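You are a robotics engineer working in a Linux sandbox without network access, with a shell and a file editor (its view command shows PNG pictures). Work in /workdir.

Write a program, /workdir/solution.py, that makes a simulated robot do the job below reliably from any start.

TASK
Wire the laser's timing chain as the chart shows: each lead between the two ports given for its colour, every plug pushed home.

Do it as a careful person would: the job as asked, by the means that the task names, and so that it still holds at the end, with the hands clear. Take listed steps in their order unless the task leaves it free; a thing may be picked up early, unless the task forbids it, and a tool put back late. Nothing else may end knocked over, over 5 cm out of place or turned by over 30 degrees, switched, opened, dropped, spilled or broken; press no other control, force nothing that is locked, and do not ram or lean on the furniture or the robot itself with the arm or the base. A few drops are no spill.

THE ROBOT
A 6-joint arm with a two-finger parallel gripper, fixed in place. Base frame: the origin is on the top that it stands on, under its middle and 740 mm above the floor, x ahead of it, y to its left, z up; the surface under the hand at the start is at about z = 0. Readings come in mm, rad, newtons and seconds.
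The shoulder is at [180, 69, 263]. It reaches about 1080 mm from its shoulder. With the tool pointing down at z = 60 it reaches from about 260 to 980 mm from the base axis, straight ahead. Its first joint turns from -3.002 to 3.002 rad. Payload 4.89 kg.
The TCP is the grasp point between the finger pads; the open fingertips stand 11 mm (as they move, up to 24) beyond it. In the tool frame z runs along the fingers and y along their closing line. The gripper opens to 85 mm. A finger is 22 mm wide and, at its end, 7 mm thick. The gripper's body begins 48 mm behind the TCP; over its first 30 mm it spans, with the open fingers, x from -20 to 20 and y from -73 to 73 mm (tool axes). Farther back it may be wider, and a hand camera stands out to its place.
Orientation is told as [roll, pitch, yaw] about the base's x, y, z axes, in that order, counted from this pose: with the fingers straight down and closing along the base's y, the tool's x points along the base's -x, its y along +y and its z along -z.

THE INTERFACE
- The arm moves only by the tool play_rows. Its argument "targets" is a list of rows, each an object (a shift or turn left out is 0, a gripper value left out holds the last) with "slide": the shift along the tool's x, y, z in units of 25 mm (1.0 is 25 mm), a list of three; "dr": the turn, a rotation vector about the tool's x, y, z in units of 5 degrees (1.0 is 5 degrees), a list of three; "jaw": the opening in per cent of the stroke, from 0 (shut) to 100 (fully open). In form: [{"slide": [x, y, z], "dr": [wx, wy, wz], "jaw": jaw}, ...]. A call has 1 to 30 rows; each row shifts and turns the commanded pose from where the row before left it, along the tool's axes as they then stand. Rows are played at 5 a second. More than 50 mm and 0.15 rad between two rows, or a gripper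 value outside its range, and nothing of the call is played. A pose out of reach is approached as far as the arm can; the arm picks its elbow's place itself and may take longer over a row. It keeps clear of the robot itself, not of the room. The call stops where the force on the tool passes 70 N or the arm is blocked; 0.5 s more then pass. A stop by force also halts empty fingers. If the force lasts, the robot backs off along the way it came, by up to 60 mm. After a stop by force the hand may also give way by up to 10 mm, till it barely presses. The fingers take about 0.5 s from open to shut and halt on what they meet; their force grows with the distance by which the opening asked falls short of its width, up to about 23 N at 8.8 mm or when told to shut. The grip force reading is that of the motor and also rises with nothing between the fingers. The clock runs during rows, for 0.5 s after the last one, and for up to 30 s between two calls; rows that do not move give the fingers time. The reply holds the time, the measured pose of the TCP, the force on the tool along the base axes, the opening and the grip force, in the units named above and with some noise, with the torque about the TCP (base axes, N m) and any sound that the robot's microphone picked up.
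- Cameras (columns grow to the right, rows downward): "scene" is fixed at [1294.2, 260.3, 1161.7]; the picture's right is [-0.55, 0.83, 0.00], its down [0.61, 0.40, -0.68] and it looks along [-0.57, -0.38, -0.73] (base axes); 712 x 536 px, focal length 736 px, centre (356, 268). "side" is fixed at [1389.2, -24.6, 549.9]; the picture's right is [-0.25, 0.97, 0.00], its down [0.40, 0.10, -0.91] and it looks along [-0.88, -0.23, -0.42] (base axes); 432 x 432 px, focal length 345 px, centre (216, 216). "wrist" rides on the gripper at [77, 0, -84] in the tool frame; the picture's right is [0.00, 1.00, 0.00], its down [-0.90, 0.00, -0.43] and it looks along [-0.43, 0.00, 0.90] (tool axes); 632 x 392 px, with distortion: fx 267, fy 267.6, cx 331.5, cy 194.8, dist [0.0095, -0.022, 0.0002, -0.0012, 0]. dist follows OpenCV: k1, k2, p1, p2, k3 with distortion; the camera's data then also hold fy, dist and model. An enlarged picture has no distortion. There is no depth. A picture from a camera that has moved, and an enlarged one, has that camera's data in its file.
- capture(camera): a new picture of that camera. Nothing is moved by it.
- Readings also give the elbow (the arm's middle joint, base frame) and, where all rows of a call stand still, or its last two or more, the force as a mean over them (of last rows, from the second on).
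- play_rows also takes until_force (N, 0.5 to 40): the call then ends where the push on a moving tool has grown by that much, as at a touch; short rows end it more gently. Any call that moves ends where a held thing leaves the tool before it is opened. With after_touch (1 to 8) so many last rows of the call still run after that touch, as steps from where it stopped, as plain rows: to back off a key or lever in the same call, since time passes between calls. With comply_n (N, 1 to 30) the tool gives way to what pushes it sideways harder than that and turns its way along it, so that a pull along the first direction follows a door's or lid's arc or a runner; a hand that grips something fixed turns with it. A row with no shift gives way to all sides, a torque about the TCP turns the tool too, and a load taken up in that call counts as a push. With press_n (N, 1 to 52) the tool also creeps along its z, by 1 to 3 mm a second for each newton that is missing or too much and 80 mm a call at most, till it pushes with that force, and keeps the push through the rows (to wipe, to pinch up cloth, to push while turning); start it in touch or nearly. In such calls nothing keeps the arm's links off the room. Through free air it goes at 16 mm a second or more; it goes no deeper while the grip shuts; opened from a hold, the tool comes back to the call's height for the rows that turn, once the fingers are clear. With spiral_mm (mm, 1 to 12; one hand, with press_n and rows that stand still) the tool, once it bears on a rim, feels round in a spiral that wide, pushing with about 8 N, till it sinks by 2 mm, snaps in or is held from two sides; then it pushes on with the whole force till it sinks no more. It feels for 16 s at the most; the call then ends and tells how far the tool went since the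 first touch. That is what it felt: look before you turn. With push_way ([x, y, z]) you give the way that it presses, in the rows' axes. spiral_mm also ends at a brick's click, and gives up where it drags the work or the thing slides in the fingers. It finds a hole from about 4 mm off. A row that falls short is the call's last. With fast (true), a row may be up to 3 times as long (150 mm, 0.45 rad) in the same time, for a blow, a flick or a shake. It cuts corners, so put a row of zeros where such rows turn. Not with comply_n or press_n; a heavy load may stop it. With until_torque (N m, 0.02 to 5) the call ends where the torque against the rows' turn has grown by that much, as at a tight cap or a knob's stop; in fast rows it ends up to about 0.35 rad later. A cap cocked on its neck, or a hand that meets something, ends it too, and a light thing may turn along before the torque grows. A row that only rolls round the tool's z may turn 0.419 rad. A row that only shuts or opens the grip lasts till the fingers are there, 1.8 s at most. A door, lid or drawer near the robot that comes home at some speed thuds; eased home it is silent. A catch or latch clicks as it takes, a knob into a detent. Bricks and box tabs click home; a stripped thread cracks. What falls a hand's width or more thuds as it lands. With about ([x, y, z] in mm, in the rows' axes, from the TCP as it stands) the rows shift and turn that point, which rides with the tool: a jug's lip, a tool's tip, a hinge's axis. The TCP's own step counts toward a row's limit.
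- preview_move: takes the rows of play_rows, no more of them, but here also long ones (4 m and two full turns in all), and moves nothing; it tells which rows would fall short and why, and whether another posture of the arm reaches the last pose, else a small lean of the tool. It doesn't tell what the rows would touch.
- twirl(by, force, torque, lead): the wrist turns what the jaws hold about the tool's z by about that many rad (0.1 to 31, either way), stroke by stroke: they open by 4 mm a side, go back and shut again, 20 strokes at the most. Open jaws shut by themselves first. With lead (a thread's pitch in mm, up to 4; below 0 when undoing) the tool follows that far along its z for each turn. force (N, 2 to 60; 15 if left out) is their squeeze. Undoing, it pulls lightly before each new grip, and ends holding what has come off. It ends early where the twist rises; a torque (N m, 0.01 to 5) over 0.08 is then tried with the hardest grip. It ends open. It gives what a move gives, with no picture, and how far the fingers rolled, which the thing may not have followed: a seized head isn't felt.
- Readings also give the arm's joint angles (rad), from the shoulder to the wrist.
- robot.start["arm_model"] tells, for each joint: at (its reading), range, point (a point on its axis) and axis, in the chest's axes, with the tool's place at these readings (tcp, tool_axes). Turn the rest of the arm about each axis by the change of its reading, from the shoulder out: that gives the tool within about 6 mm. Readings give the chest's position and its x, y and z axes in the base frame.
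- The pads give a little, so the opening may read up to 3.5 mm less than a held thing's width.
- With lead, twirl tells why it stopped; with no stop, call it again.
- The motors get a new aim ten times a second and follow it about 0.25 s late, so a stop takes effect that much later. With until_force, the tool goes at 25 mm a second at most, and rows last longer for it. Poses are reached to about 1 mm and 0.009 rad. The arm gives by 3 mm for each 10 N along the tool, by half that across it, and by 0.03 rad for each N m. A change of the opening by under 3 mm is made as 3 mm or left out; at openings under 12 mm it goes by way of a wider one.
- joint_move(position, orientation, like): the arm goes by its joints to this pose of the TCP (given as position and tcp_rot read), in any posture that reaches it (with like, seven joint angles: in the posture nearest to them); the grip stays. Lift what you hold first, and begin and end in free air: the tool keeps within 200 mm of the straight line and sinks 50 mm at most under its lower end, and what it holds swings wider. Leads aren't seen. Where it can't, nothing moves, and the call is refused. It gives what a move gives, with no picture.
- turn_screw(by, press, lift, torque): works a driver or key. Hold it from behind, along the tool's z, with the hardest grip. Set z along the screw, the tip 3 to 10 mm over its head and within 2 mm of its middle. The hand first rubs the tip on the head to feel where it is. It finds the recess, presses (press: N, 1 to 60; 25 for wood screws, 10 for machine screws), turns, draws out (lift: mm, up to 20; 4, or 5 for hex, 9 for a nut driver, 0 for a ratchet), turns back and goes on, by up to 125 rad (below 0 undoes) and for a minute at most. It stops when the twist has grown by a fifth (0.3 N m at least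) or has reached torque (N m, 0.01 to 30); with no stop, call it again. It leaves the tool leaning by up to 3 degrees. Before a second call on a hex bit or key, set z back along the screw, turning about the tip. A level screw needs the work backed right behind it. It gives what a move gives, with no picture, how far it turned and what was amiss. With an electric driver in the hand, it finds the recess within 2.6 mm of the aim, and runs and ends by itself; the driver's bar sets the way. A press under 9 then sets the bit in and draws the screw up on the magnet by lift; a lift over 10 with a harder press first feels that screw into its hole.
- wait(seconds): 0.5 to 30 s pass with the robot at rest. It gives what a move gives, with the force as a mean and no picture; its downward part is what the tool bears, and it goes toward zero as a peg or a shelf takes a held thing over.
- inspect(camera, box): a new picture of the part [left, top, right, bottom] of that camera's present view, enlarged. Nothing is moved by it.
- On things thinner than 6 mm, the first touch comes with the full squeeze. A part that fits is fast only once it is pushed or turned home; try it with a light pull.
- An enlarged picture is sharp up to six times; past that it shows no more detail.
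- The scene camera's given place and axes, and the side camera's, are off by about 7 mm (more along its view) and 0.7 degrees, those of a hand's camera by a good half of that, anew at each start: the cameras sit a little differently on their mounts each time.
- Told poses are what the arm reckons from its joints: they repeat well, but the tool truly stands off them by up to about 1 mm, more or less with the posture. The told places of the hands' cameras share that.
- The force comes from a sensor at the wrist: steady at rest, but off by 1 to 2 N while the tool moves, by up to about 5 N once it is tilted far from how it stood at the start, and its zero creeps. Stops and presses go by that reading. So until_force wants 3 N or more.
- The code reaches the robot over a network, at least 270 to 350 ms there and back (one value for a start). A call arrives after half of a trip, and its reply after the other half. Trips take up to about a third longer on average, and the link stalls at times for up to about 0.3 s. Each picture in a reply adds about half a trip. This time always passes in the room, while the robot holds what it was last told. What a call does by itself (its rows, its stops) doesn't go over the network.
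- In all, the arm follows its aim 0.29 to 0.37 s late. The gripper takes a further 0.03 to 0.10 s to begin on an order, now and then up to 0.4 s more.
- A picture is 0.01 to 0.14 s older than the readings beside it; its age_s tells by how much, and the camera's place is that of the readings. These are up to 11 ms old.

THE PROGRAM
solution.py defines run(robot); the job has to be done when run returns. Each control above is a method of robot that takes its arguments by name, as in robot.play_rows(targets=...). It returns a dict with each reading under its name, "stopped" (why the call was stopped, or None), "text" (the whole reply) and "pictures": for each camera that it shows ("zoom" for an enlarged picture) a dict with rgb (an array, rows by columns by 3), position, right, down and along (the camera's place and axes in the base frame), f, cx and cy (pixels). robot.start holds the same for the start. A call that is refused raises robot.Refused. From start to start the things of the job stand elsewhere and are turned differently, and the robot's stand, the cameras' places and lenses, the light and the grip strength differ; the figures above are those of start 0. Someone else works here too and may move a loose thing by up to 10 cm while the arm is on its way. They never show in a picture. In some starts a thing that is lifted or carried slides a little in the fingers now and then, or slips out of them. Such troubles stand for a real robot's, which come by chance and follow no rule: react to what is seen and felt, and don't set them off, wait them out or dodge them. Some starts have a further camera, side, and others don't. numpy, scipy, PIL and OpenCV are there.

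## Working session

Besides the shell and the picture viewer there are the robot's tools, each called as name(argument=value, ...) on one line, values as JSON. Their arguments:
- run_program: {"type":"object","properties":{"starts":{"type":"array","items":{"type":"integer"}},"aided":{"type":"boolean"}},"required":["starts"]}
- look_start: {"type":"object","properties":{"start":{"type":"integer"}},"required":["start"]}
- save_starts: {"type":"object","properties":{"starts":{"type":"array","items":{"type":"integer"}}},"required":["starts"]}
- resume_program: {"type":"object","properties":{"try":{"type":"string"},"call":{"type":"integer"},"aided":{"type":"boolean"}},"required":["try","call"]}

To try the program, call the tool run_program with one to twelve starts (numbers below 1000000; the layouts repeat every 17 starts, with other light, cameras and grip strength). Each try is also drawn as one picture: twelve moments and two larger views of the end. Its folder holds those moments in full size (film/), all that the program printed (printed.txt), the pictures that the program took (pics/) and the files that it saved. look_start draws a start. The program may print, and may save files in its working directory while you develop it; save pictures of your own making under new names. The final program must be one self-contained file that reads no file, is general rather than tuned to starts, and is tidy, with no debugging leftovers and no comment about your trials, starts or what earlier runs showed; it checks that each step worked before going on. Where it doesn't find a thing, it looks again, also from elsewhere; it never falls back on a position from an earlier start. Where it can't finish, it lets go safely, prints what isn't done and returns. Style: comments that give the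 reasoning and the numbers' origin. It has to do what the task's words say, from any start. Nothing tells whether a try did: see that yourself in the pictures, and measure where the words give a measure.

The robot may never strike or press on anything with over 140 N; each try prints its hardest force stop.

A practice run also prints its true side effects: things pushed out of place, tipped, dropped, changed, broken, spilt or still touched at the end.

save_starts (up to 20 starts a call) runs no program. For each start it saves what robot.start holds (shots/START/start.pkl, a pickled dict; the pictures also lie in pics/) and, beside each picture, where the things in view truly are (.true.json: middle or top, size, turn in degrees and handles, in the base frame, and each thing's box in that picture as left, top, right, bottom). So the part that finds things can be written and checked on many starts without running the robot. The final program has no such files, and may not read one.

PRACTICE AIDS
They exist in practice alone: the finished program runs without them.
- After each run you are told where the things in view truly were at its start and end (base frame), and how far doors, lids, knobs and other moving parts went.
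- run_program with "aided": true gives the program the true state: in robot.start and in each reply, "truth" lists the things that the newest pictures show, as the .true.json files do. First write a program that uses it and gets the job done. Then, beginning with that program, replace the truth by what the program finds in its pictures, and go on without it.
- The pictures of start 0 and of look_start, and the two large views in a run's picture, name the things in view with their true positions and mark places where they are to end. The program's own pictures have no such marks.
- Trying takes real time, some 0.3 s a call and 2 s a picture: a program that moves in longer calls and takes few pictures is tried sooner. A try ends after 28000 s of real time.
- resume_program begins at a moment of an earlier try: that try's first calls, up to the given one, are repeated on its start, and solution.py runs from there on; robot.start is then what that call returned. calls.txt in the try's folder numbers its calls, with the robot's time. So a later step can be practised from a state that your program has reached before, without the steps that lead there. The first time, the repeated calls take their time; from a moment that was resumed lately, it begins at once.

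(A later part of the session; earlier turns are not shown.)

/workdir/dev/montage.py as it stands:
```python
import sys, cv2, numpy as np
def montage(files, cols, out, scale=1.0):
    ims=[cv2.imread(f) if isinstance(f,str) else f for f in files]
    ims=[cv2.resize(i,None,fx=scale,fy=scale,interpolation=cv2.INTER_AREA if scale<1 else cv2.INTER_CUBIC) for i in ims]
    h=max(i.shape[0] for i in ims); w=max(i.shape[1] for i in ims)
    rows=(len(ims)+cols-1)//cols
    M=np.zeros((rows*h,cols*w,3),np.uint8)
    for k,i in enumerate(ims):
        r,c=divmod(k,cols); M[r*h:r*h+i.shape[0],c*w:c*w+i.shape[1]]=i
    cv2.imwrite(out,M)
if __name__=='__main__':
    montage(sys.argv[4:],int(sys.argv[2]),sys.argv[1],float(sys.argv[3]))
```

View /workdir/dev/m1.png

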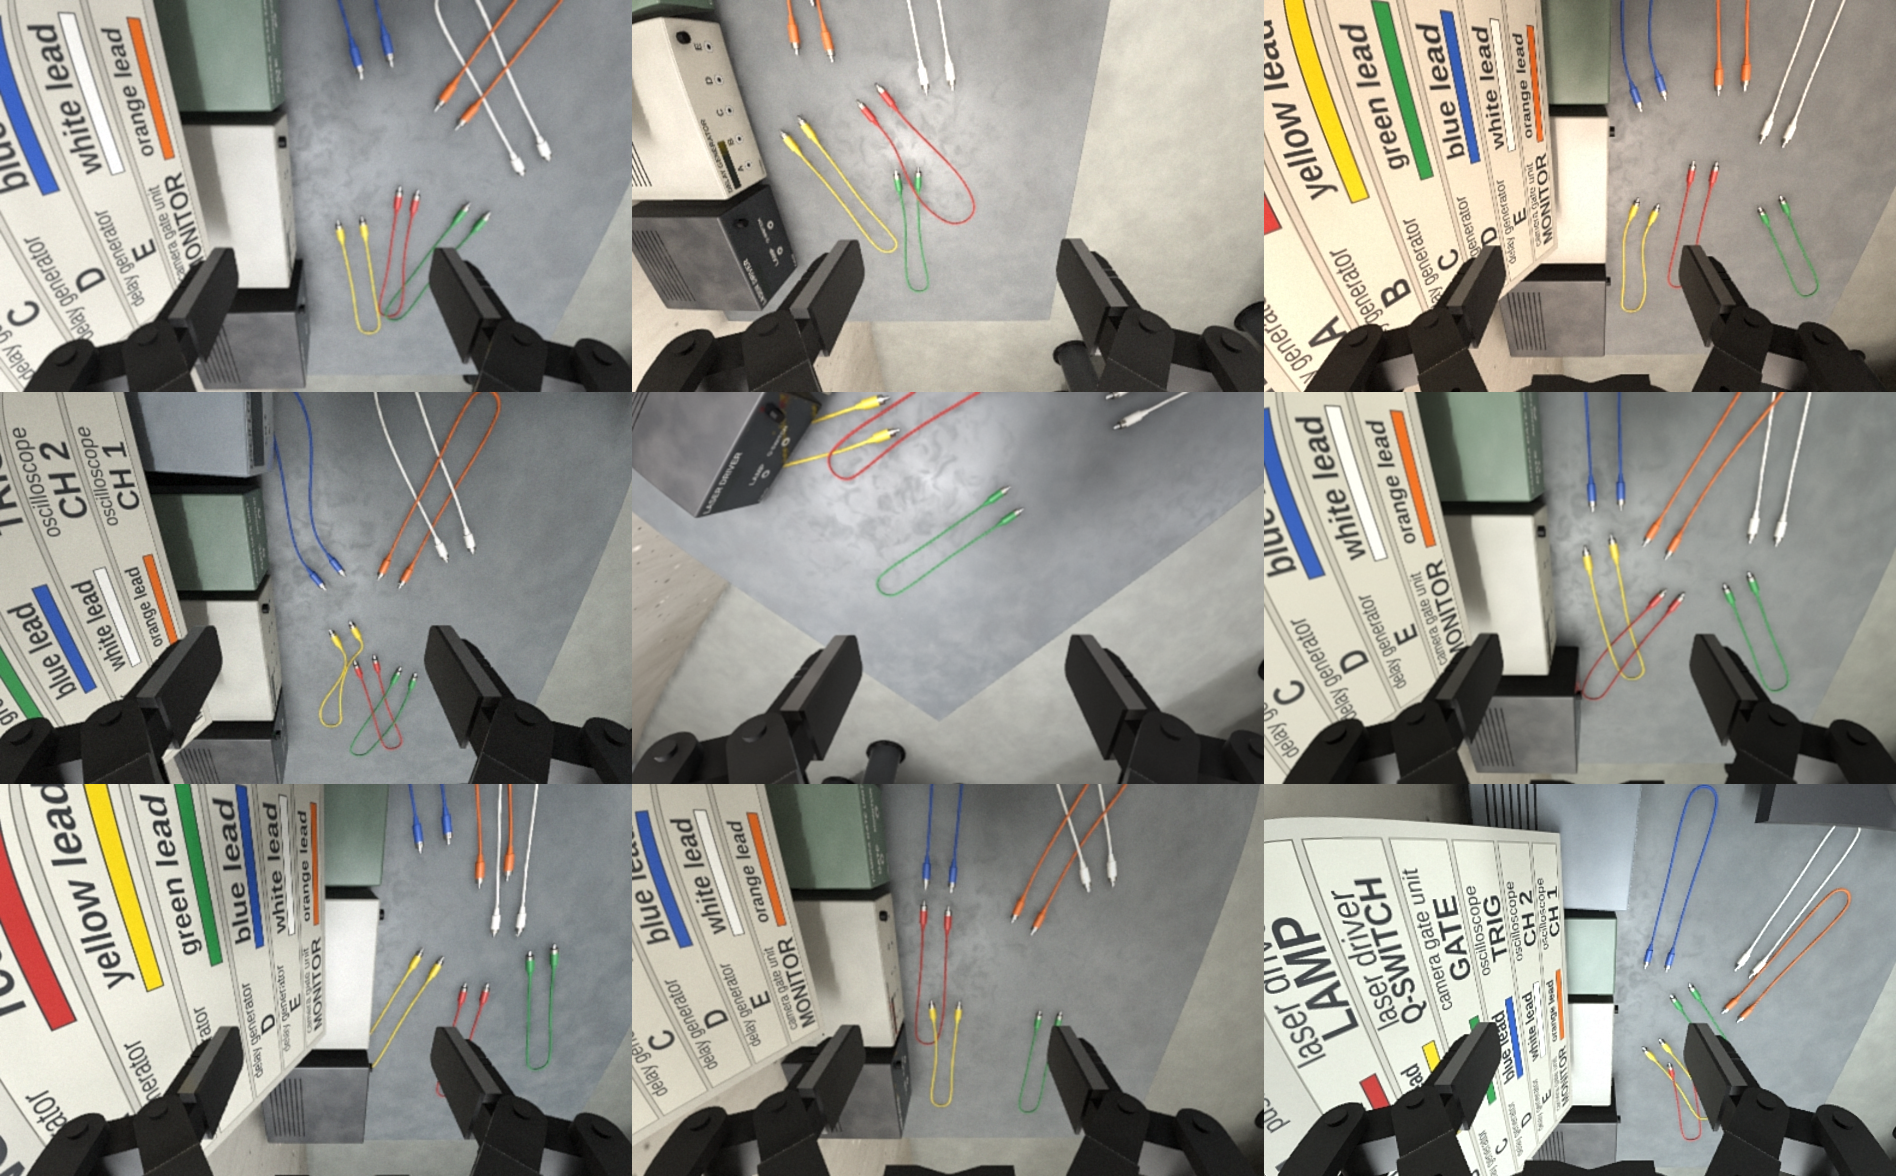

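View /workdir/dev/m2.png

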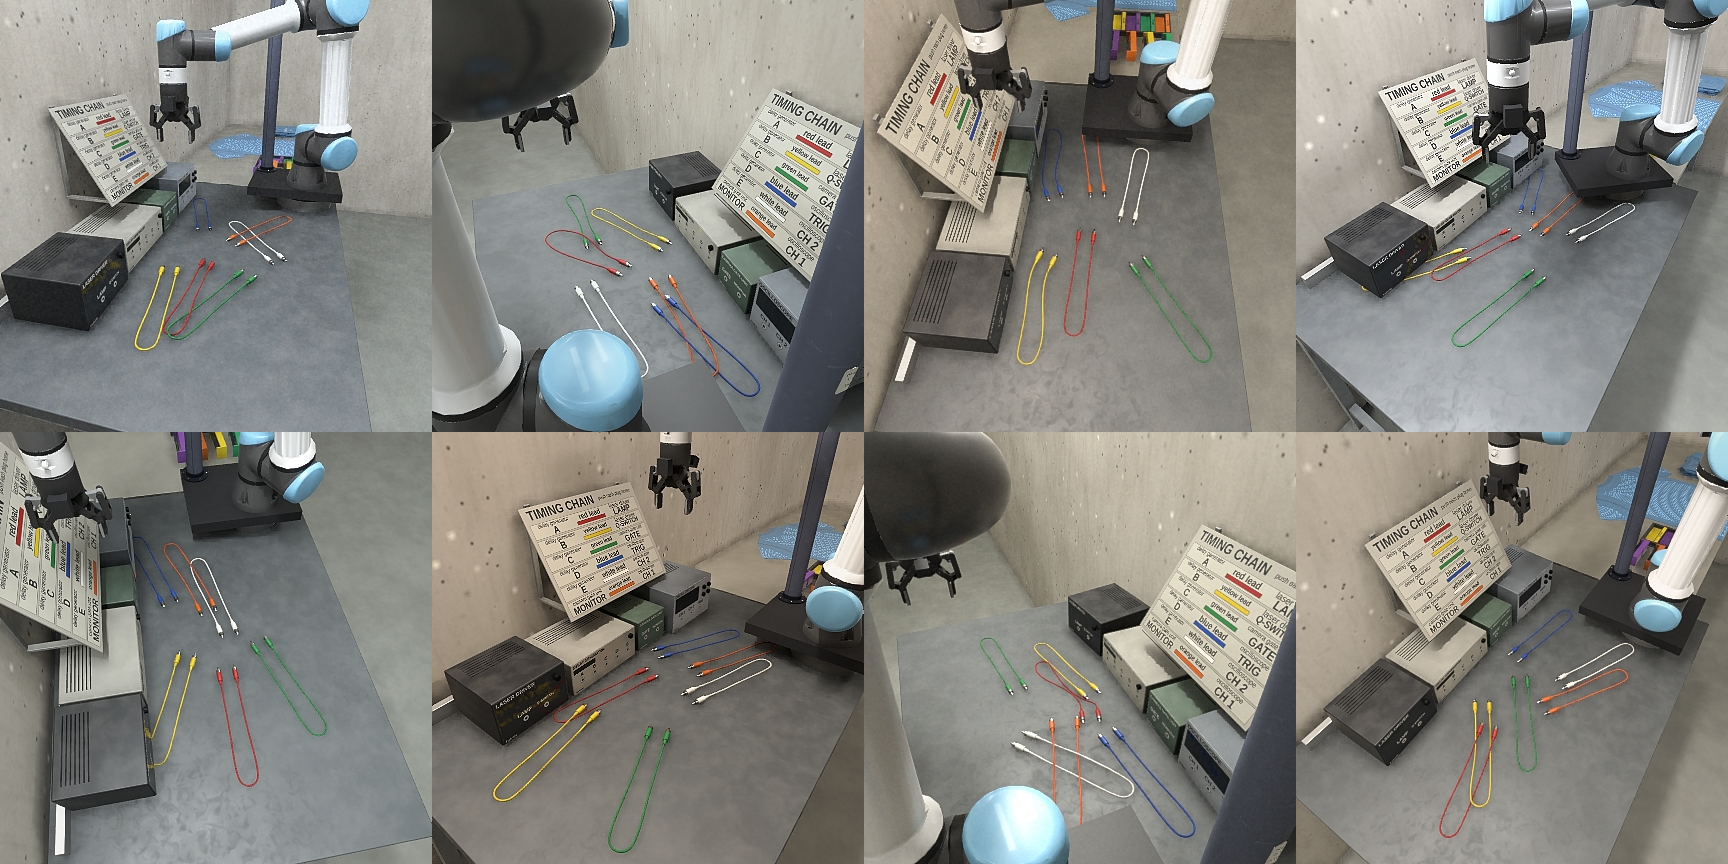

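```bash
cd /workdir; cat > dev/base.py <<'E'
import math, pickle, time
import numpy as np, cv2
from scipy.spatial.transform import Rotation as Rot
np.set_printoptions(precision=2,suppress=True,linewidth=200)
R0=np.diag([-1.,1.,-1.])
def rot_of(rpy): return Rot.from_euler('xyz',rpy).as_matrix()@R0
def rpy_of(R): return Rot.from_matrix(R@R0).as_euler('xyz')
def tool_R(heading,tilt):
    """camera behind; heading = azimuth of forward, tilt = lean of fingers forward"""
    f=np.array([math.cos(heading),math.sin(heading),0.]); up=np.array([0,0,1.])
    z=math.sin(tilt)*f-math.cos(tilt)*up
    x=-(math.cos(tilt)*f+math.sin(tilt)*up)
    return np.column_stack([x,np.cross(z,x),z])
class Arm:
    def __init__(s,robot):
        s.r=robot; s.take(robot.start); s.log=[]
    def take(s,rep):
        s.rep=rep
        if 'position' in rep:
            s.p=np.array(rep['position'],float); s.R=rot_of(rep['tcp_rot'])
        return rep
    def rows(s,way,jaw=None,step=45.,turn=0.14):
        out=[];p,R=s.p,s.R
        for (p1,R1) in way:
            p1=np.array(p1,float)
            rv=Rot.from_matrix(R.T@R1).as_rotvec()
            n=max(1,math.ceil(np.linalg.norm(p1-p)/step),math.ceil(np.linalg.norm(rv)/turn))
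            d=(p1-p)/n; dR=Rot.from_rotvec(rv/n).as_matrix()
            for i in range(n):
                row={'slide':(R.T@d/25).tolist(),'dr':(np.degrees(rv/n)/5).tolist()}
                if jaw is not None: row['jaw']=jaw
                out.append(row); R=R@dR
            p=p1
        return out
    def go(s,*way,jaw=None,step=45.,turn=0.14,**kw):
        rows=s.rows(way,jaw,step,turn)
        for i in range(0,len(rows),30):
            rep=s.take(s.r.play_rows(targets=rows[i:i+30],**kw))
            if rep['stopped']: print('STOP',rep['stopped']); break
        e=s.p-np.array(way[-1][0]); a=np.degrees(Rot.from_matrix(s.R@way[-1][1].T).as_rotvec())
        print('go t=%.1f'%rep['clock'],s.p,'err',e,a,'F',rep['ft_force'],'w',rep['grip_width'],'q',rep['joint angles'],'pics',list(rep.get('pictures',{})))
        return rep
    def shot(s,name,cam='wrist',box=None):
        rep=s.r.capture(camera=cam) if box is None else s.r.inspect(camera=cam,box=box)
        pic=list(rep['pictures'].values())[0]
        pickle.dump({'pic':pic,'p':s.p,'R':s.R,'rep':{k:v for k,v in rep.items() if k!='pictures'}},open(name+'.pkl','wb'))
        return pic
E
cat dev/base.py > solution.py; cat >> solution.py <<'E'
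def run(robot):
    a=Arm(robot)
    t=time.time()
    rep=robot.inspect(camera='scene',box=[260,30,380,160]); print(rep['text'], {k:(v.shape if k=='rgb' else v) for k,v in rep['pictures']['zoom'].items()})
    rep=robot.inspect(camera='side',box=[135,60,215,150])
    rep=a.go(([450,-250,250],tool_R(-0.7,0)),([450,-250,200],tool_R(-math.pi/2,math.radians(25))))
    print(rep['text'])
    a.shot('w0')
    a.shot('s0','side',[130,120,290,280])
    for i,x in enumerate([800,560,380,220]):
        a.go(([x,-330,70],tool_R(-math.pi/2,math.radians(35))))
        a.shot('w%d'%(i+1))
    a.shot('s1','scene')
    a.shot('z4','wrist',[230,150,430,290])
    a.go(([400,-250,150],tool_R(-math.pi/2,0)))
    a.go(([570,-260,60],tool_R(-math.pi/2,0)))
    a.shot('w5')
    a.shot('z5','wrist',[250,170,410,290])
    print(time.time()-t)
E
```

```text
(no output)
```

run_program(starts=[0], aided=true)

```text
start 0: the program ran to its end; ended at 22 s after 19 calls; force stops 0; side effects: none; picture: runs/003_start0/film.png
truly, at the start (base frame, mm): green lead middle [746.0, -208.0, 3.0]; green plug middle [610.0, -123.0, 6.0], turned 63.0 degrees; green plug middle [592.0, -162.0, 6.0], turned 65.0 degrees; white lead middle [364.0, -169.0, 3.0]; white plug middle [476.0, -55.0, 7.0], turned -65.0 degrees; white plug middle [502.0, -89.0, 7.0], turned -130.0 degrees; red lead middle [726.0, -263.0, 3.0]; red plug middle [571.0, -246.0, 6.0], turned -93.0 degrees; red plug middle [564.0, -275.0, 6.0], turned -90.0 degrees; orange lead middle [276.0, -120.0, 4.0]; orange plug middle [424.0, -187.0, 7.0], turned 25.0 degrees; orange plug middle [396.0, -225.0, 7.0], turned -118.0 degrees; yellow lead middle [782.0, -323.0, 3.0]; yellow plug middle [622.0, -331.0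, 7.0], turned 93.0 degrees; yellow plug middle [630.0, -373.0, 7.0], turned 59.0 degrees; blue lead middle [194.0, -388.0, 3.0]
truly, at the end (base frame, mm): green lead middle [746.0, -208.0, 3.0]; green plug middle [610.0, -123.0, 6.0], turned 63.0 degrees; green plug middle [592.0, -162.0, 6.0], turned 65.0 degrees; white lead middle [364.0, -169.0, 3.0]; white plug middle [476.0, -55.0, 7.0], turned -65.0 degrees; white plug middle [502.0, -89.0, 7.0], turned -130.0 degrees; red lead middle [726.0, -263.0, 3.0]; red plug middle [571.0, -246.0, 6.0], turned -93.0 degrees; red plug middle [564.0, -275.0, 6.0], turned -90.0 degrees; orange lead middle [276.0, -120.0, 4.0]; orange plug middle [424.0, -187.0, 7.0], turned 25.0 degrees; orange plug middle [396.0, -225.0, 7.0], turned -118.0 degrees; yellow lead middle [782.0, -323.0, 3.0]; yellow plug middle [622.0, -331.0, 7.0], turned 93.0 degrees; yellow plug middle [630.0, -373.0, 7.0], turned 59.0 degrees; blue lead middle [194.0, -388.0, 3.0]
4.12 times; it has an f, cx and cy of its own {'position': array([1294.2,  260.3, 1161.7]), 'right': array([-0.55,  0.83,  0.  ]), 'down': array([ 0.61,  0.4 , -0.68]), 'along': array([-0.57, -0.38, -0.73]), 'f': 3035.9, 'cx': 504.4, 'cy': 981.3, 'age_s': 0.082, 'rgb': (536, 712, 3)}
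go t=4.4 [ 450.4 -250.2  200.4] err [ 0.4 -0.2  0.4] [-0.1  -0.26  0.11] F [2.5, 1.1, -1.5] w 85.1 q [-0.689, 0.096, 0.0, 2.328, 2.717, 1.901, 0.831] pics []
clock: 4.4
position: [450.4, -250.2, 200.4]
tcp_rot: [0.005, -0.438, -1.571]
ft_force: [2.5, 1.1, -1.5]
ft_torque: [-0.2, 0.36, -0.11]
grip_width: 85.1
gripper_force: 0.0
joint angles: [-0.689, 0.096, 0.0, 2.328, 2.717, 1.901, 0.831]
elbow: [96.0, -20.0, 686.0]
joints allow a turn about the tool's z of: [2.094, -3.84]
chest position: [-0.1, -0.2, 263.0]
chest axes: [[1.0, 0.0, 0.0], [0.0, 1.0, 0.0], [0.0, 0.0, 1.0]]
go t=8.1 [ 798.9 -329.7   68.6] err [-1.1  0.3 -1.4] [0.11 0.24 0.05] F [3.0, 1.5, -1.3] w 85.1 q [-0.429, 0.998, 0.0, 1.276, 2.553, 2.119, 1.061] pics []
go t=10.7 [ 560.6 -329.8   69.5] err [ 0.6  0.2 -0.5] [-0.01 -0.14  0.2 ] F [2.6, 1.1, -1.5] w 85.1 q [-0.618, 0.691, 0.0, 2.046, 3.128, 2.054, 0.852] pics []
go t=13.2 [ 380.  -328.8   70.4] err [0.  1.2 0.4] [-0.01 -0.19 -0.28] F [3.1, 1.0, -2.0] w 85.1 q [-0.904, 0.606, 0.0, 2.491, 3.599, 1.932, 0.578] pics []
go t=15.4 [ 242.2 -329.9   71. ] err [22.2  0.1  1. ] [-0.01  0.23 -0.18] F [3.5, 1.0, -1.4] w 85.1 q [-1.335, 0.728, 0.0, 2.77, 4.095, 1.71, 0.194] pics []
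go t=18.9 [ 399.9 -249.6  150.5] err [-0.1  0.4  0.5] [-0.29  0.23  0.22] F [-0.1, -0.6, -0.6] w 85.1 q [-0.953, 0.096, 0.0, 2.323, 2.419, 1.576, 0.614] pics []
go t=20.8 [ 571.  -259.9   59.7] err [ 1.   0.1 -0.3] [ 0.11 -0.11  0.1 ] F [-0.1, -0.1, -0.1] w 85.1 q [-0.707, 0.571, 0.0, 1.951, 2.52, 1.569, 0.862] pics []
8.987160205841064
```

```bash
cd /workdir; ls -R runs/003_start0; cat runs/003_start0/calls.txt | cut -c1-200; head -c 600 runs/003_start0/printed.txt
```

```text
runs/003_start0:
calls.txt
film
film.png
pics
printed.txt
s0.pkl
s1.pkl
solution.py
w0.pkl
w1.pkl
w2.pkl
w3.pkl
w4.pkl
w5.pkl
z4.pkl
z5.pkl

runs/003_start0/film:
00_0s.png
01_0s.png
02_5s.png
03_5s.png
04_11s.png
05_11s.png
06_16s.png
07_16s.png
08_22s.png
09_22s.png
10_22s.png
11_22s.png

runs/003_start0/pics:
000_scene.json
000_scene.png
000_side.json
000_side.png
000_wrist.json
000_wrist.png
001_zoom.json
001_zoom.png
002_zoom.json
002_zoom.png
004_wrist.json
004_wrist.png
005_zoom.json
005_zoom.png
008_wrist.json
008_wrist.png
011_wrist.json
011_wrist.png
013_wrist.json
013_wrist.png
015_wrist.json
015_wrist.png
016_scene.json
016_scene.png
017_zoom.json
017_zoom.png
020_wrist.json
020_wrist.png
021_zoom.json
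021_zoom.png
1 0.2 s inspect
2 0.7 s inspect
3 4.4 s play_rows
4 4.7 s capture
5 5.2 s inspect
6 8.1 s play_rows
7 8.4 s capture
8 10.7 s play_rows
9 11.0 s capture
10 13.2 s play_rows
11 13.5 s capture
12 15.4 s play_rows
13 15.7 s capture
14 16.1 s capture
15 16.6 s inspect
16 18.9 s play_rows
17 20.8 s play_rows
18 21.1 s capture
19 21.6 s inspect
4.12 times; it has an f, cx and cy of its own {'position': array([1294.2,  260.3, 1161.7]), 'right': array([-0.55,  0.83,  0.  ]), 'down': array([ 0.61,  0.4 , -0.68]), 'along': array([-0.57, -0.38, -0.73]), 'f': 3035.9, 'cx': 504.4, 'cy': 981.3, 'age_s': 0.082, 'rgb': (536, 712, 3)}
go t=4.4 [ 450.4 -250.2  200.4] err [ 0.4 -0.2  0.4] [-0.1  -0.26  0.11] F [2.5, 1.1, -1.5] w 85.1 q [-0.689, 0.096, 0.0, 2.328, 2.717, 1.901, 0.831] pics []
clock: 4.4
position: [450.4, -250.2, 200.4]
tcp_rot: [0.005, -0.438, -1.571]
ft_force: [2.5, 1.1, -1.5]
ft_torque: [-0.2, 0.36, -0.11]
grip_width: 85.1
gripp
```

View /workdir/runs/003_start0/film.png

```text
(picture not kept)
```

```bash
cd /workdir; P=runs/003_start0/pics; python3 dev/montage.py dev/m1.png 3 1 $P/001_zoom.png $P/002_zoom.png $P/005_zoom.png $P/016_scene.png $P/017_zoom.png $P/021_zoom.png; python3 - <<'E'
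import cv2,sys
sys.path.insert(0,'/workdir/dev')
from montage import montage
P='/workdir/runs/003_start0/pics/'
montage([cv2.rotate(cv2.imread(P+f),cv2.ROTATE_180) for f in ['004_wrist.png','008_wrist.png','011_wrist.png','013_wrist.png','015_wrist.png','020_wrist.png']],2,'/workdir/dev/m2.png',1.4)
E
```

```text
(no output)
```

View /workdir/dev/m1.png

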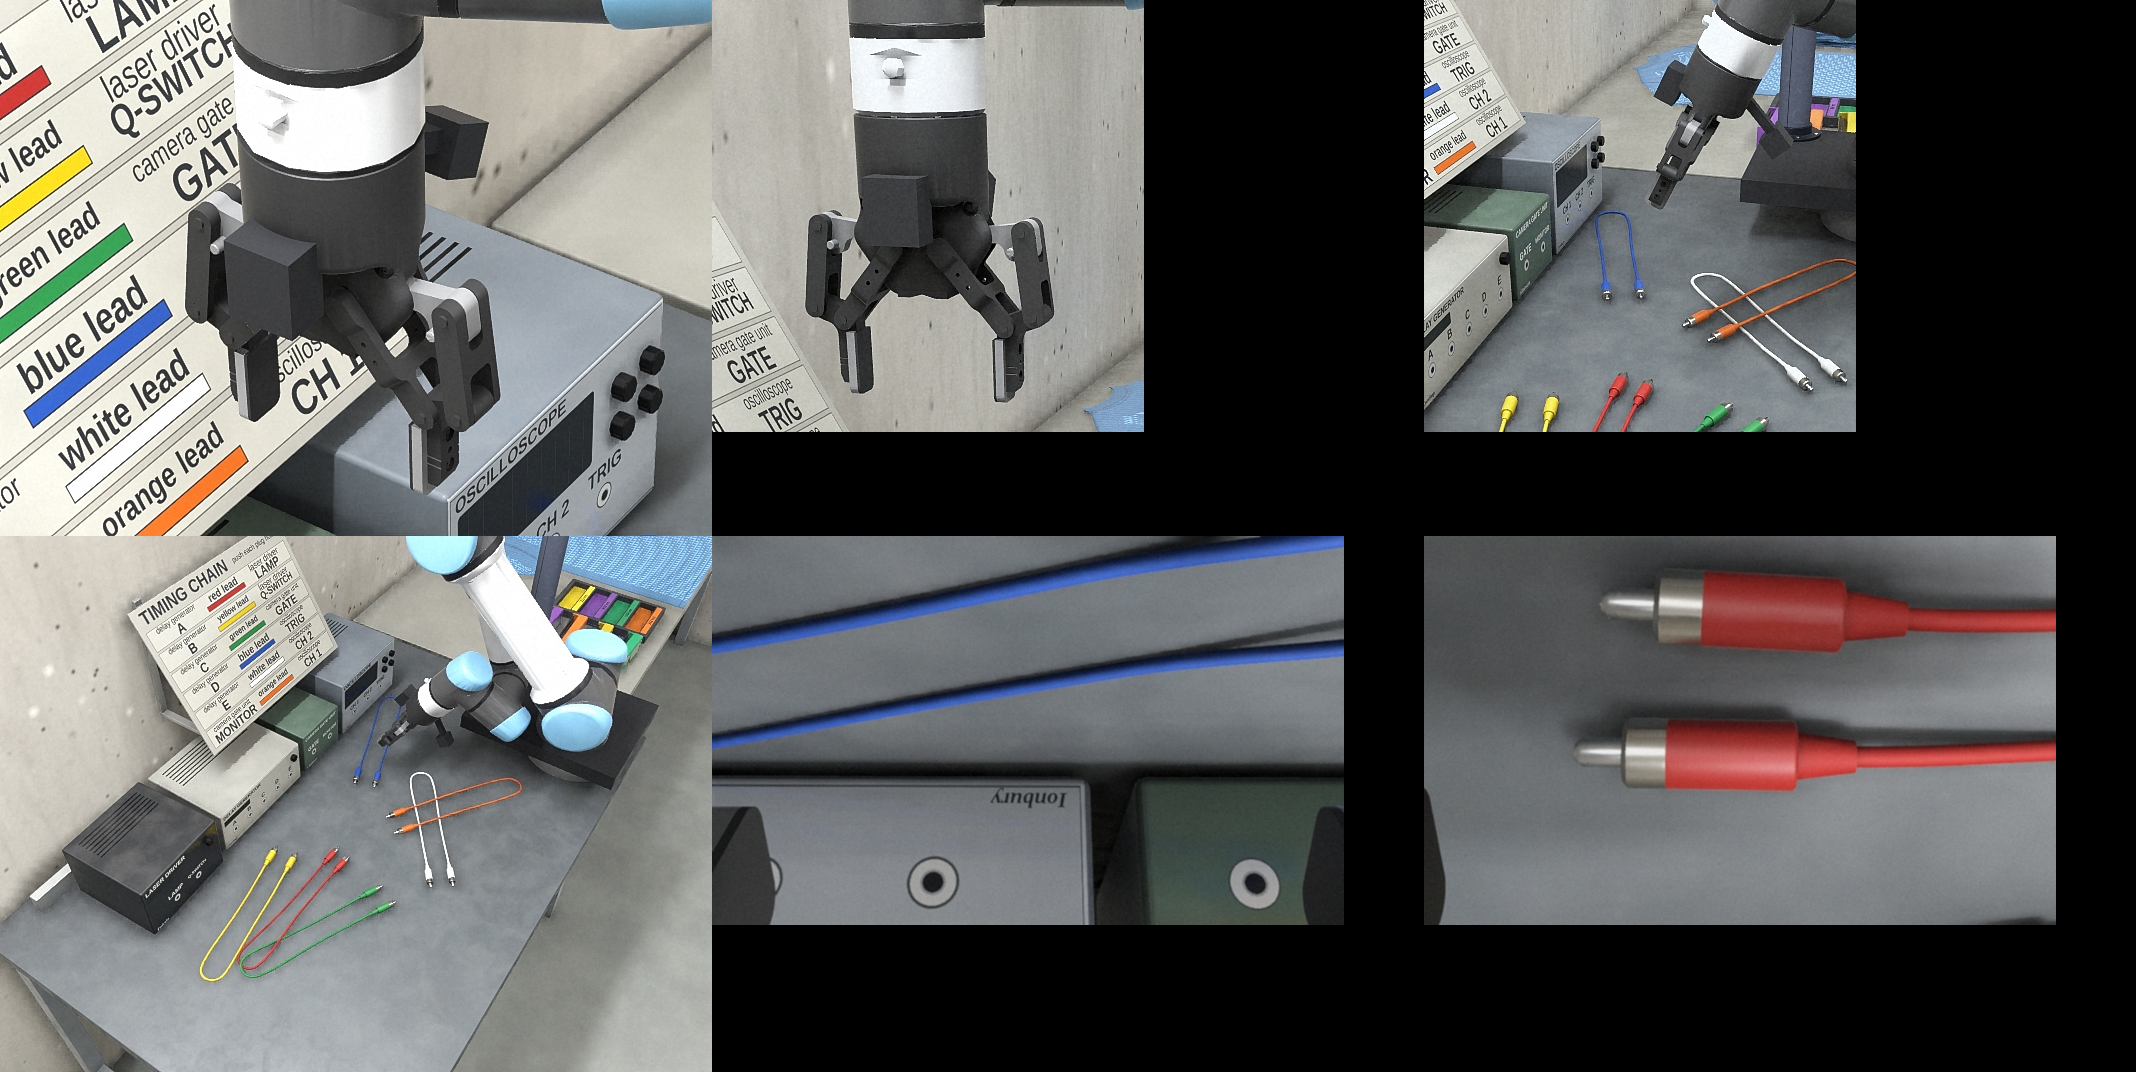

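View /workdir/dev/m2.png

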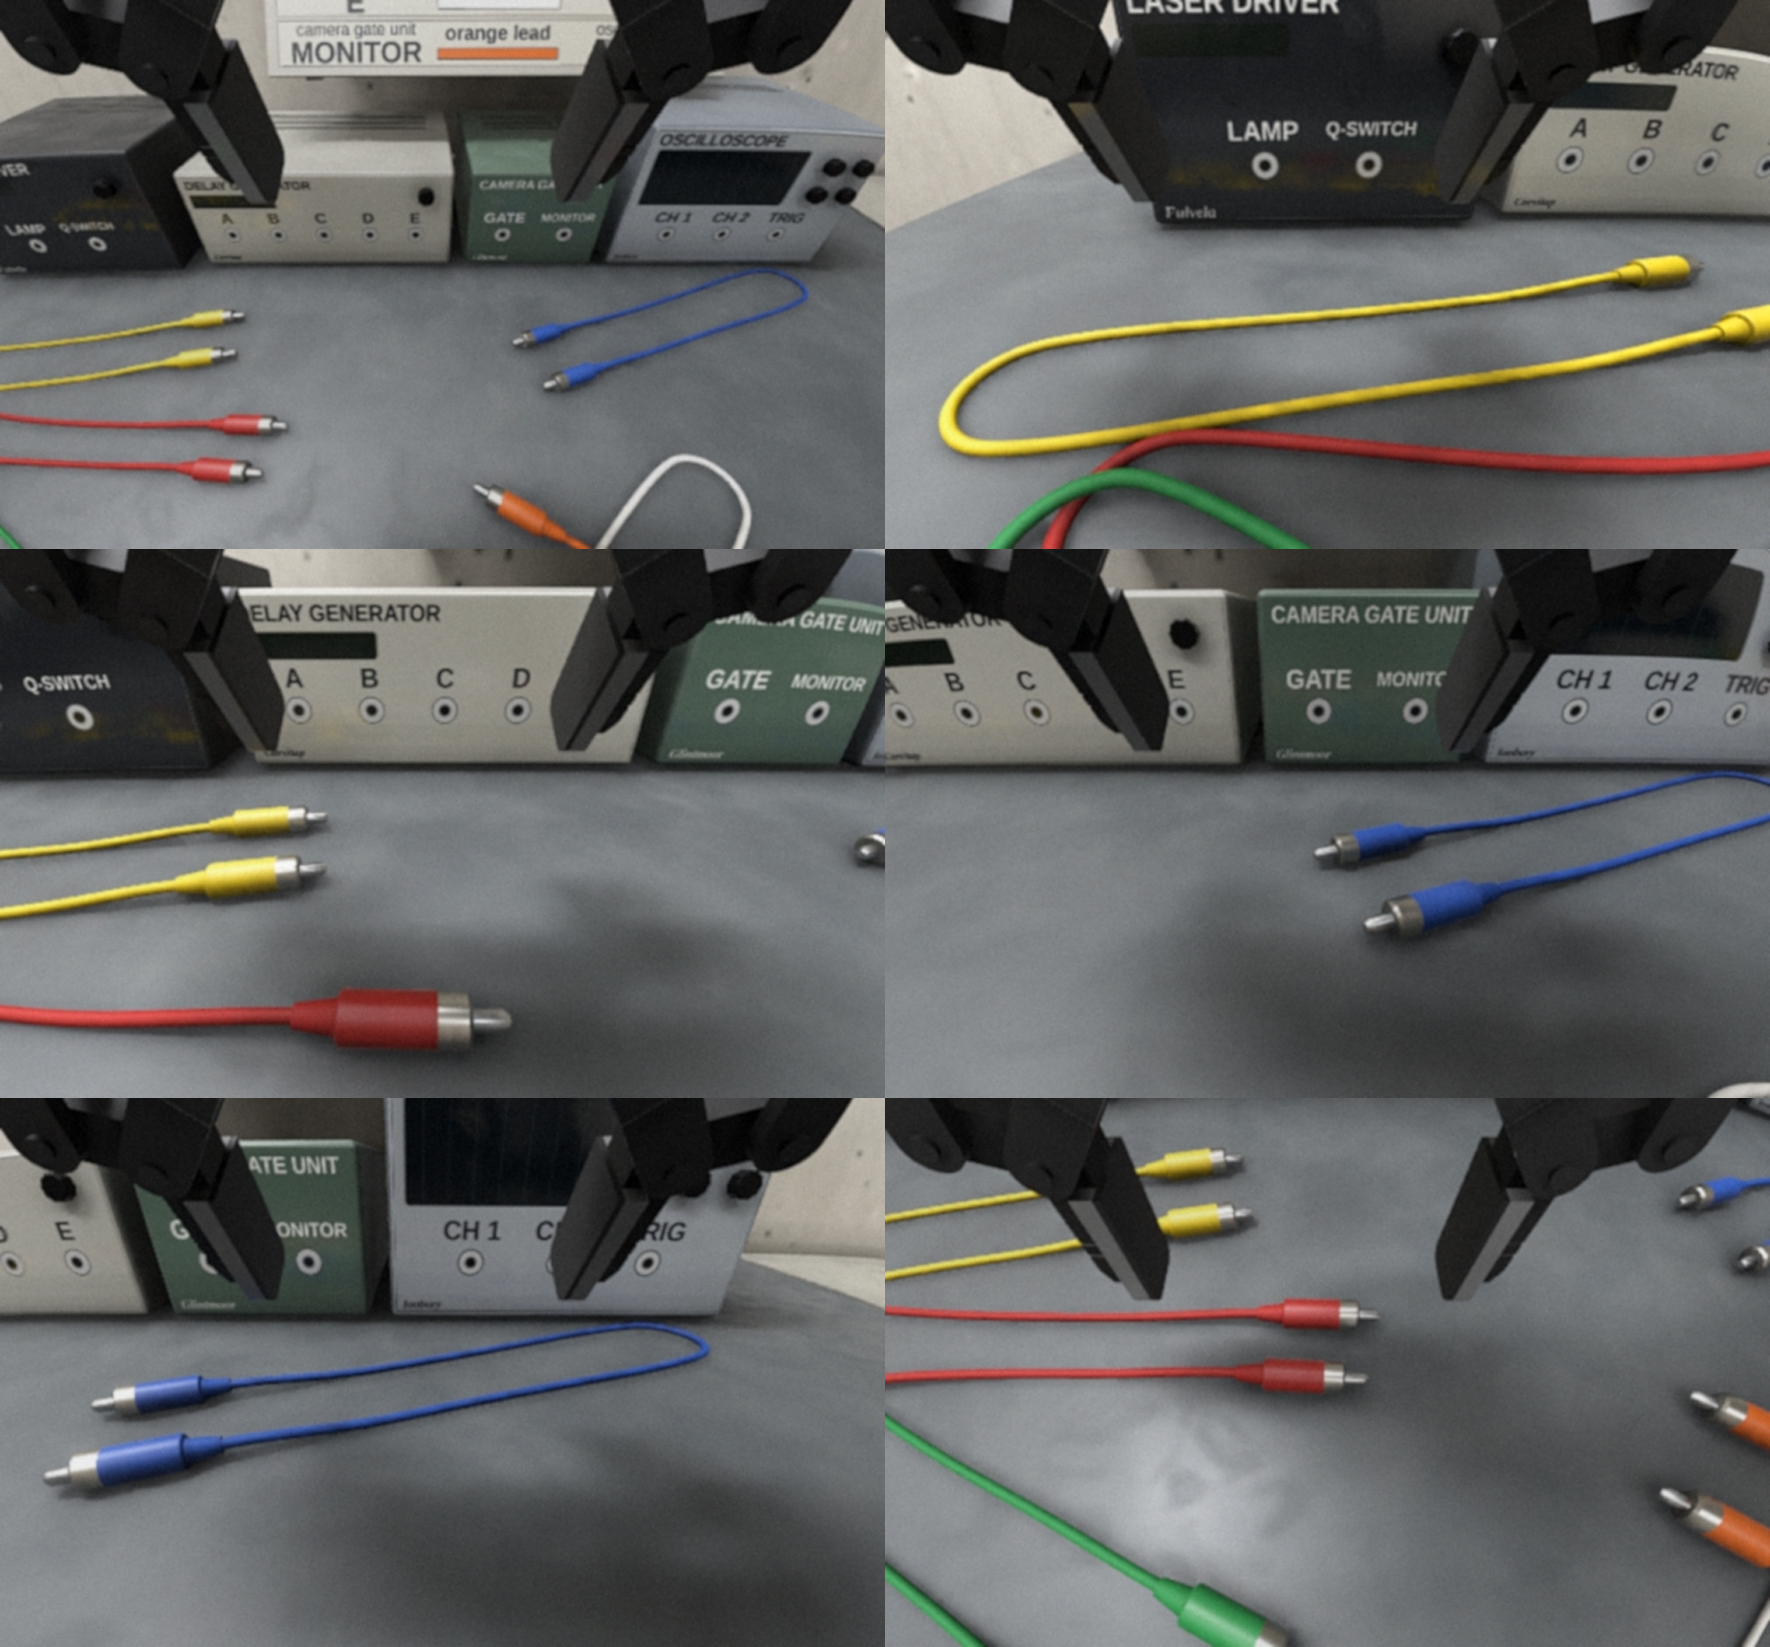

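```bash
cd /workdir; cat > dev/cam.py <<'E'
import numpy as np, cv2, pickle, json
np.set_printoptions(precision=2,suppress=True,linewidth=200)
class Cam:
    def __init__(s,pic):
        s.rgb=pic.get('rgb'); s.c=np.array(pic['position'],float)
        M=np.array([pic['right'],pic['down'],pic['along']],float)
        u,_,vt=np.linalg.svd(M); s.M=u@vt
        s.fx=pic['f']; s.fy=pic.get('fy',pic['f']); s.cx=pic['cx']; s.cy=pic['cy']
        s.dist=np.array(pic['dist'],float) if pic.get('dist') is not None else None
    def project(s,P):
        q=(np.asarray(P,float)-s.c)@s.M.T
        z=np.maximum(q[...,2],1e-6); x=q[...,0]/z; y=q[...,1]/z
        if s.dist is not None:
            k1,k2,p1,p2,k3=s.dist; r2=np.minimum(x*x+y*y,2.6); g=1+r2*(k1+r2*(k2+r2*k3))
            x,y=x*g+2*p1*x*y+p2*(r2+2*x*x), y*g+p1*(r2+2*y*y)+2*p2*x*y
        return np.stack([s.fx*x+s.cx,s.fy*y+s.cy],-1)
    def ray(s,uv):
        uv=np.asarray(uv,float); x0=(uv[...,0]-s.cx)/s.fx; y0=(uv[...,1]-s.cy)/s.fy; x,y=x0,y0
        if s.dist is not None:
            k1,k2,p1,p2,k3=s.dist
            for _ in range(20):
                r2=x*x+y*y; g=1+r2*(k1+r2*(k2+r2*k3))
                x,y=(x0-2*p1*x*y-p2*(r2+2*x*x))/g,(y0-p1*(r2+2*y*y)-2*p2*x*y)/g
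        d=np.stack([x,y,np.ones_like(x)],-1)@s.M
        return d/np.linalg.norm(d,axis=-1,keepdims=True)
    def on_plane(s,uv,p0,n):
        d=s.ray(uv); t=((np.asarray(p0)-s.c)@n)/(d@n); return s.c+d*t[...,None]
    def ortho(s,o,eu,ev,nu,nv):
        i,j=np.meshgrid(np.arange(nu),np.arange(nv))
        P=np.asarray(o)+i[...,None]*np.asarray(eu)+j[...,None]*np.asarray(ev)
        uv=s.project(P).astype(np.float32)
        return cv2.remap(s.rgb,uv[...,0],uv[...,1],cv2.INTER_LINEAR)
def tri(cs,uvs):
    A=np.zeros((3,3));b=np.zeros(3)
    for c,uv in zip(cs,uvs):
        d=c.ray(uv); m=np.eye(3)-np.outer(d,d); A+=m; b+=m@c.c
    P=np.linalg.solve(A,b)
    return P,[np.round(c.project(P)-uv,1) for c,uv in zip(cs,uvs)]
def load(f):
    if f.endswith('.pkl'): return Cam(pickle.load(open(f,'rb'))['pic'])
    d=json.load(open(f[:-4]+'.json')); d['rgb']=cv2.imread(f)[...,::-1].copy(); return Cam(d)
def save(f,rgb): cv2.imwrite(f,np.ascontiguousarray(rgb[...,::-1]))
E
cat > dev/t1.py <<'E'
from cam import *
from montage import montage
C=[load(f'../runs/003_start0/w{i}.pkl') for i in range(6)]
def uv(k,x,y):
    r,c=divmod(k,2); return np.array([631-((x-c*885+.5)/1.4-.5),391-((y-r*549+.5)/1.4-.5)])
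obs={'LAMP':[(0,38,245),(1,1264,164)],'Q':[(0,98,243),(1,1368,164),(2,80,716)],'A':[(0,233,235),(1,1570,159),(2,298,709),(3,902,714)],
'B':[(0,278,235),(1,1641,161),(2,371,709),(3,966,712)],'C':[(0,324,235),(1,1708,162),(2,444,709),(3,1036,711)],'D':[(0,370,235),(2,517,710),(4,12,1263)],'E':[(0,415,235),(3,1181,711),(4,77,1262)],
'GATE':[(0,502,234),(2,727,711),(3,1318,710)],'MON':[(0,563,234),(2,817,713),(3,1415,710),(4,309,1262)],'CH1':[(0,666,234),(3,1575,711),(4,470,1262)],'CH2':[(0,722,234),(3,1659,712)],'TRIG':[(0,776,234),(3,1736,714),(4,648,1262)]}
for n,o in obs.items():
    print(n,*tri([C[k] for k,_,_ in o],[uv(*a) for a in o]))
for i in range(6):
    d=pickle.load(open(f'../runs/003_start0/w{i}.pkl','rb'))
    print(d['R'].T@(C[i].c-d['p']), (C[i].M@d['R']).round(4).ravel())
c=load('../runs/003_start0/z5.pkl')
save('m1.png',c.ortho([535,-235,6.5],[.1,0,0],[0,-.1,0],700,550))
E
cd dev; python3 t1.py
```

```text
LAMP [ 821.6  -437.41   41.14] [array([0.2, 0.2]), array([-0.2, -0.4])]
Q [ 761.43 -439.75   41.08] [array([0.3, 0.1]), array([-0.1,  0. ]), array([-0.5, -0.2])]
A [ 634.98 -454.13   41.02] [array([0.2, 0.5]), array([ 0. , -0.1]), array([-0.8, -0.5]), array([ 0.6, -0.3])]
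B [ 590.11 -453.54   41.05] [array([0.1, 0.4]), array([-0.2,  0.5]), array([-0.3, -0.7]), array([ 0.2, -0.5])]
C [ 544.99 -453.51   41.18] [array([0.3, 0.5]), array([-0.1,  0. ]), array([-0.4, -0.5]), array([ 0.2, -0.3])]
D [ 499.89 -453.93   40.59] [array([0.3, 0.4]), array([-0.5, -0.4]), array([ 0. , -0.2])]
E [ 454.97 -453.54   40.57] [array([-0.2,  0.3]), array([ 0.1, -0.5]), array([0.2, 0.1])]
GATE [ 370.02 -453.74   41.06] [array([0.1, 0.1]), array([-0.2,  0.3]), array([-0. , -0.4])]
MON [ 309.77 -454.29   40.57] [array([-0.2,  0.1]), array([ 0.2, -0.1]), array([ 0.1, -0.6]), array([0.2, 0.6])]
CH1 [ 209.9  -453.43   40.7 ] [array([ 0.1, -0. ]), array([-0.1,  0. ]), array([-0.,  0.])]
CH2 [ 154.14 -454.12   40.42] [array([0.2, 0.1]), array([-0.4, -0.1])]
TRIG [  99.49 -453.74   40.89] [array([0.1, 0.1]), array([-0.3,  0.1]), array([ 0.1, -0.3])]
[ 77.3   -0.6  -83.69] [ 0.    1.    0.   -0.9   0.   -0.43 -0.43 -0.    0.9 ]
[ 77.57  -0.59 -82.99] [-0.    1.   -0.   -0.9  -0.   -0.43 -0.43  0.    0.9 ]
[ 77.44   0.05 -83.79] [-0.    1.    0.   -0.9   0.   -0.43 -0.43 -0.    0.9 ]
[ 77.34  -0.37 -83.59] [-0.    1.    0.   -0.9   0.   -0.43 -0.43 -0.    0.9 ]
[ 77.53  -0.04 -83.49] [-0.    1.    0.   -0.9   0.   -0.43 -0.43 -0.    0.9 ]
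[ 76.87  -0.69 -83.85] [-0.    1.   -0.   -0.9  -0.   -0.43 -0.43  0.    0.9 ]
```

View /workdir/dev/m1.png

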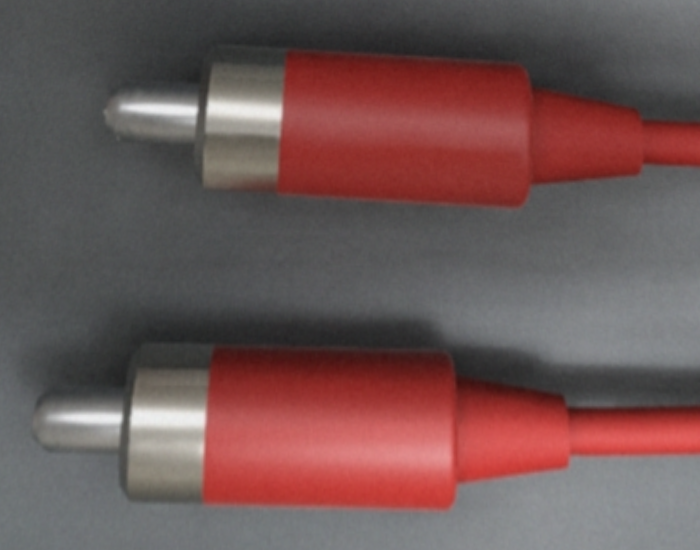

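```bash
cd /workdir; python3 -c "
import pickle
d=pickle.load(open('runs/003_start0/w1.pkl','rb')); print(d['rep'].keys()); print(d['rep']['text']); print(d['pic']['position'],d['pic']['right'].tolist(), d['p'])
"
cat dev/base.py > solution.py; cat >> solution.py <<'E'
def run(robot):
    a=Arm(robot)
    T=math.radians(25); H=math.radians(-181.5)
    def pose(grip,h,t=T):
        R=tool_R(h,t)
        # grip point: 18 mm along z, 5 mm toward the rear
        return (np.array(grip)-R@np.array([5,0,20.]),R)
    f=np.array([math.cos(H),math.sin(H),0])
    tip=np.array([564,-275,6.5])+26*f
    g=tip-32*f
    a.go(([500,-280,250],tool_R(-1.5,0)),pose(g+[0,0,120],-2.6),pose(g+[0,0,40],H),jaw=28)
    a.shot('a0'); a.shot('a0s','side',[150,180,290,320])
    a.go(pose(g+[0,0,10],H))
    a.shot('a1')
    rep=a.go(pose(g+[0,0,-8],H),step=3,until_force=4)
    print(rep['text'])
    print('wait',robot.wait(seconds=0.5)['text'])
    a.go(pose(g+[0,0,0.5],H))
    rep=a.take(robot.play_rows(targets=[{'jaw':0}])); print(rep['text'])
    a.shot('a2')
    a.go(pose(g+[0,0,60],H))
    a.shot('a3'); a.shot('a3z','wrist',[265,180,400,310])
    a.shot('a3s','side',[150,180,290,320])
    H2=-math.pi/2; f2=np.array([0,-1.,0]); port=np.array([635,-454,40.])
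    a.go(pose(port-f2*(32+80)+[0,0,40],H2),pose(port-f2*(32+20),H2))
    a.shot('a4'); a.shot('a4z','wrist',[265,180,400,310])
    a.go(pose(port-f2*(32+4),H2))
    a.shot('a5z','wrist',[265,180,400,310]); a.shot('a5s','scene',[170,200,330,330])
    for d in [2,0,-2,-4,-6,-8,-9,-10,-11,-12,-13,-14]:
        rep=a.go(pose(port-f2*(32+d),H2),until_force=25)
        print(d,rep['text'].replace('\n',' | ')[:400])
        if rep['stopped']: break
    a.shot('a6z','wrist',[265,180,400,310]); a.shot('a6s','scene',[170,200,330,330])
    rep=a.take(robot.play_rows(targets=[{'jaw':28}])); print(rep['text'])
    a.go((a.p-a.R[:,2]*40,a.R))
    a.shot('a7'); a.shot('a7s','scene')
E
```

```text
dict_keys(['stopped', 'text', 'taken', 'truth'])
taken
[ 798.3 -218.6   92.3] [1.0, 0.0008, -0.0021] [ 798.9 -329.7   68.6]
```

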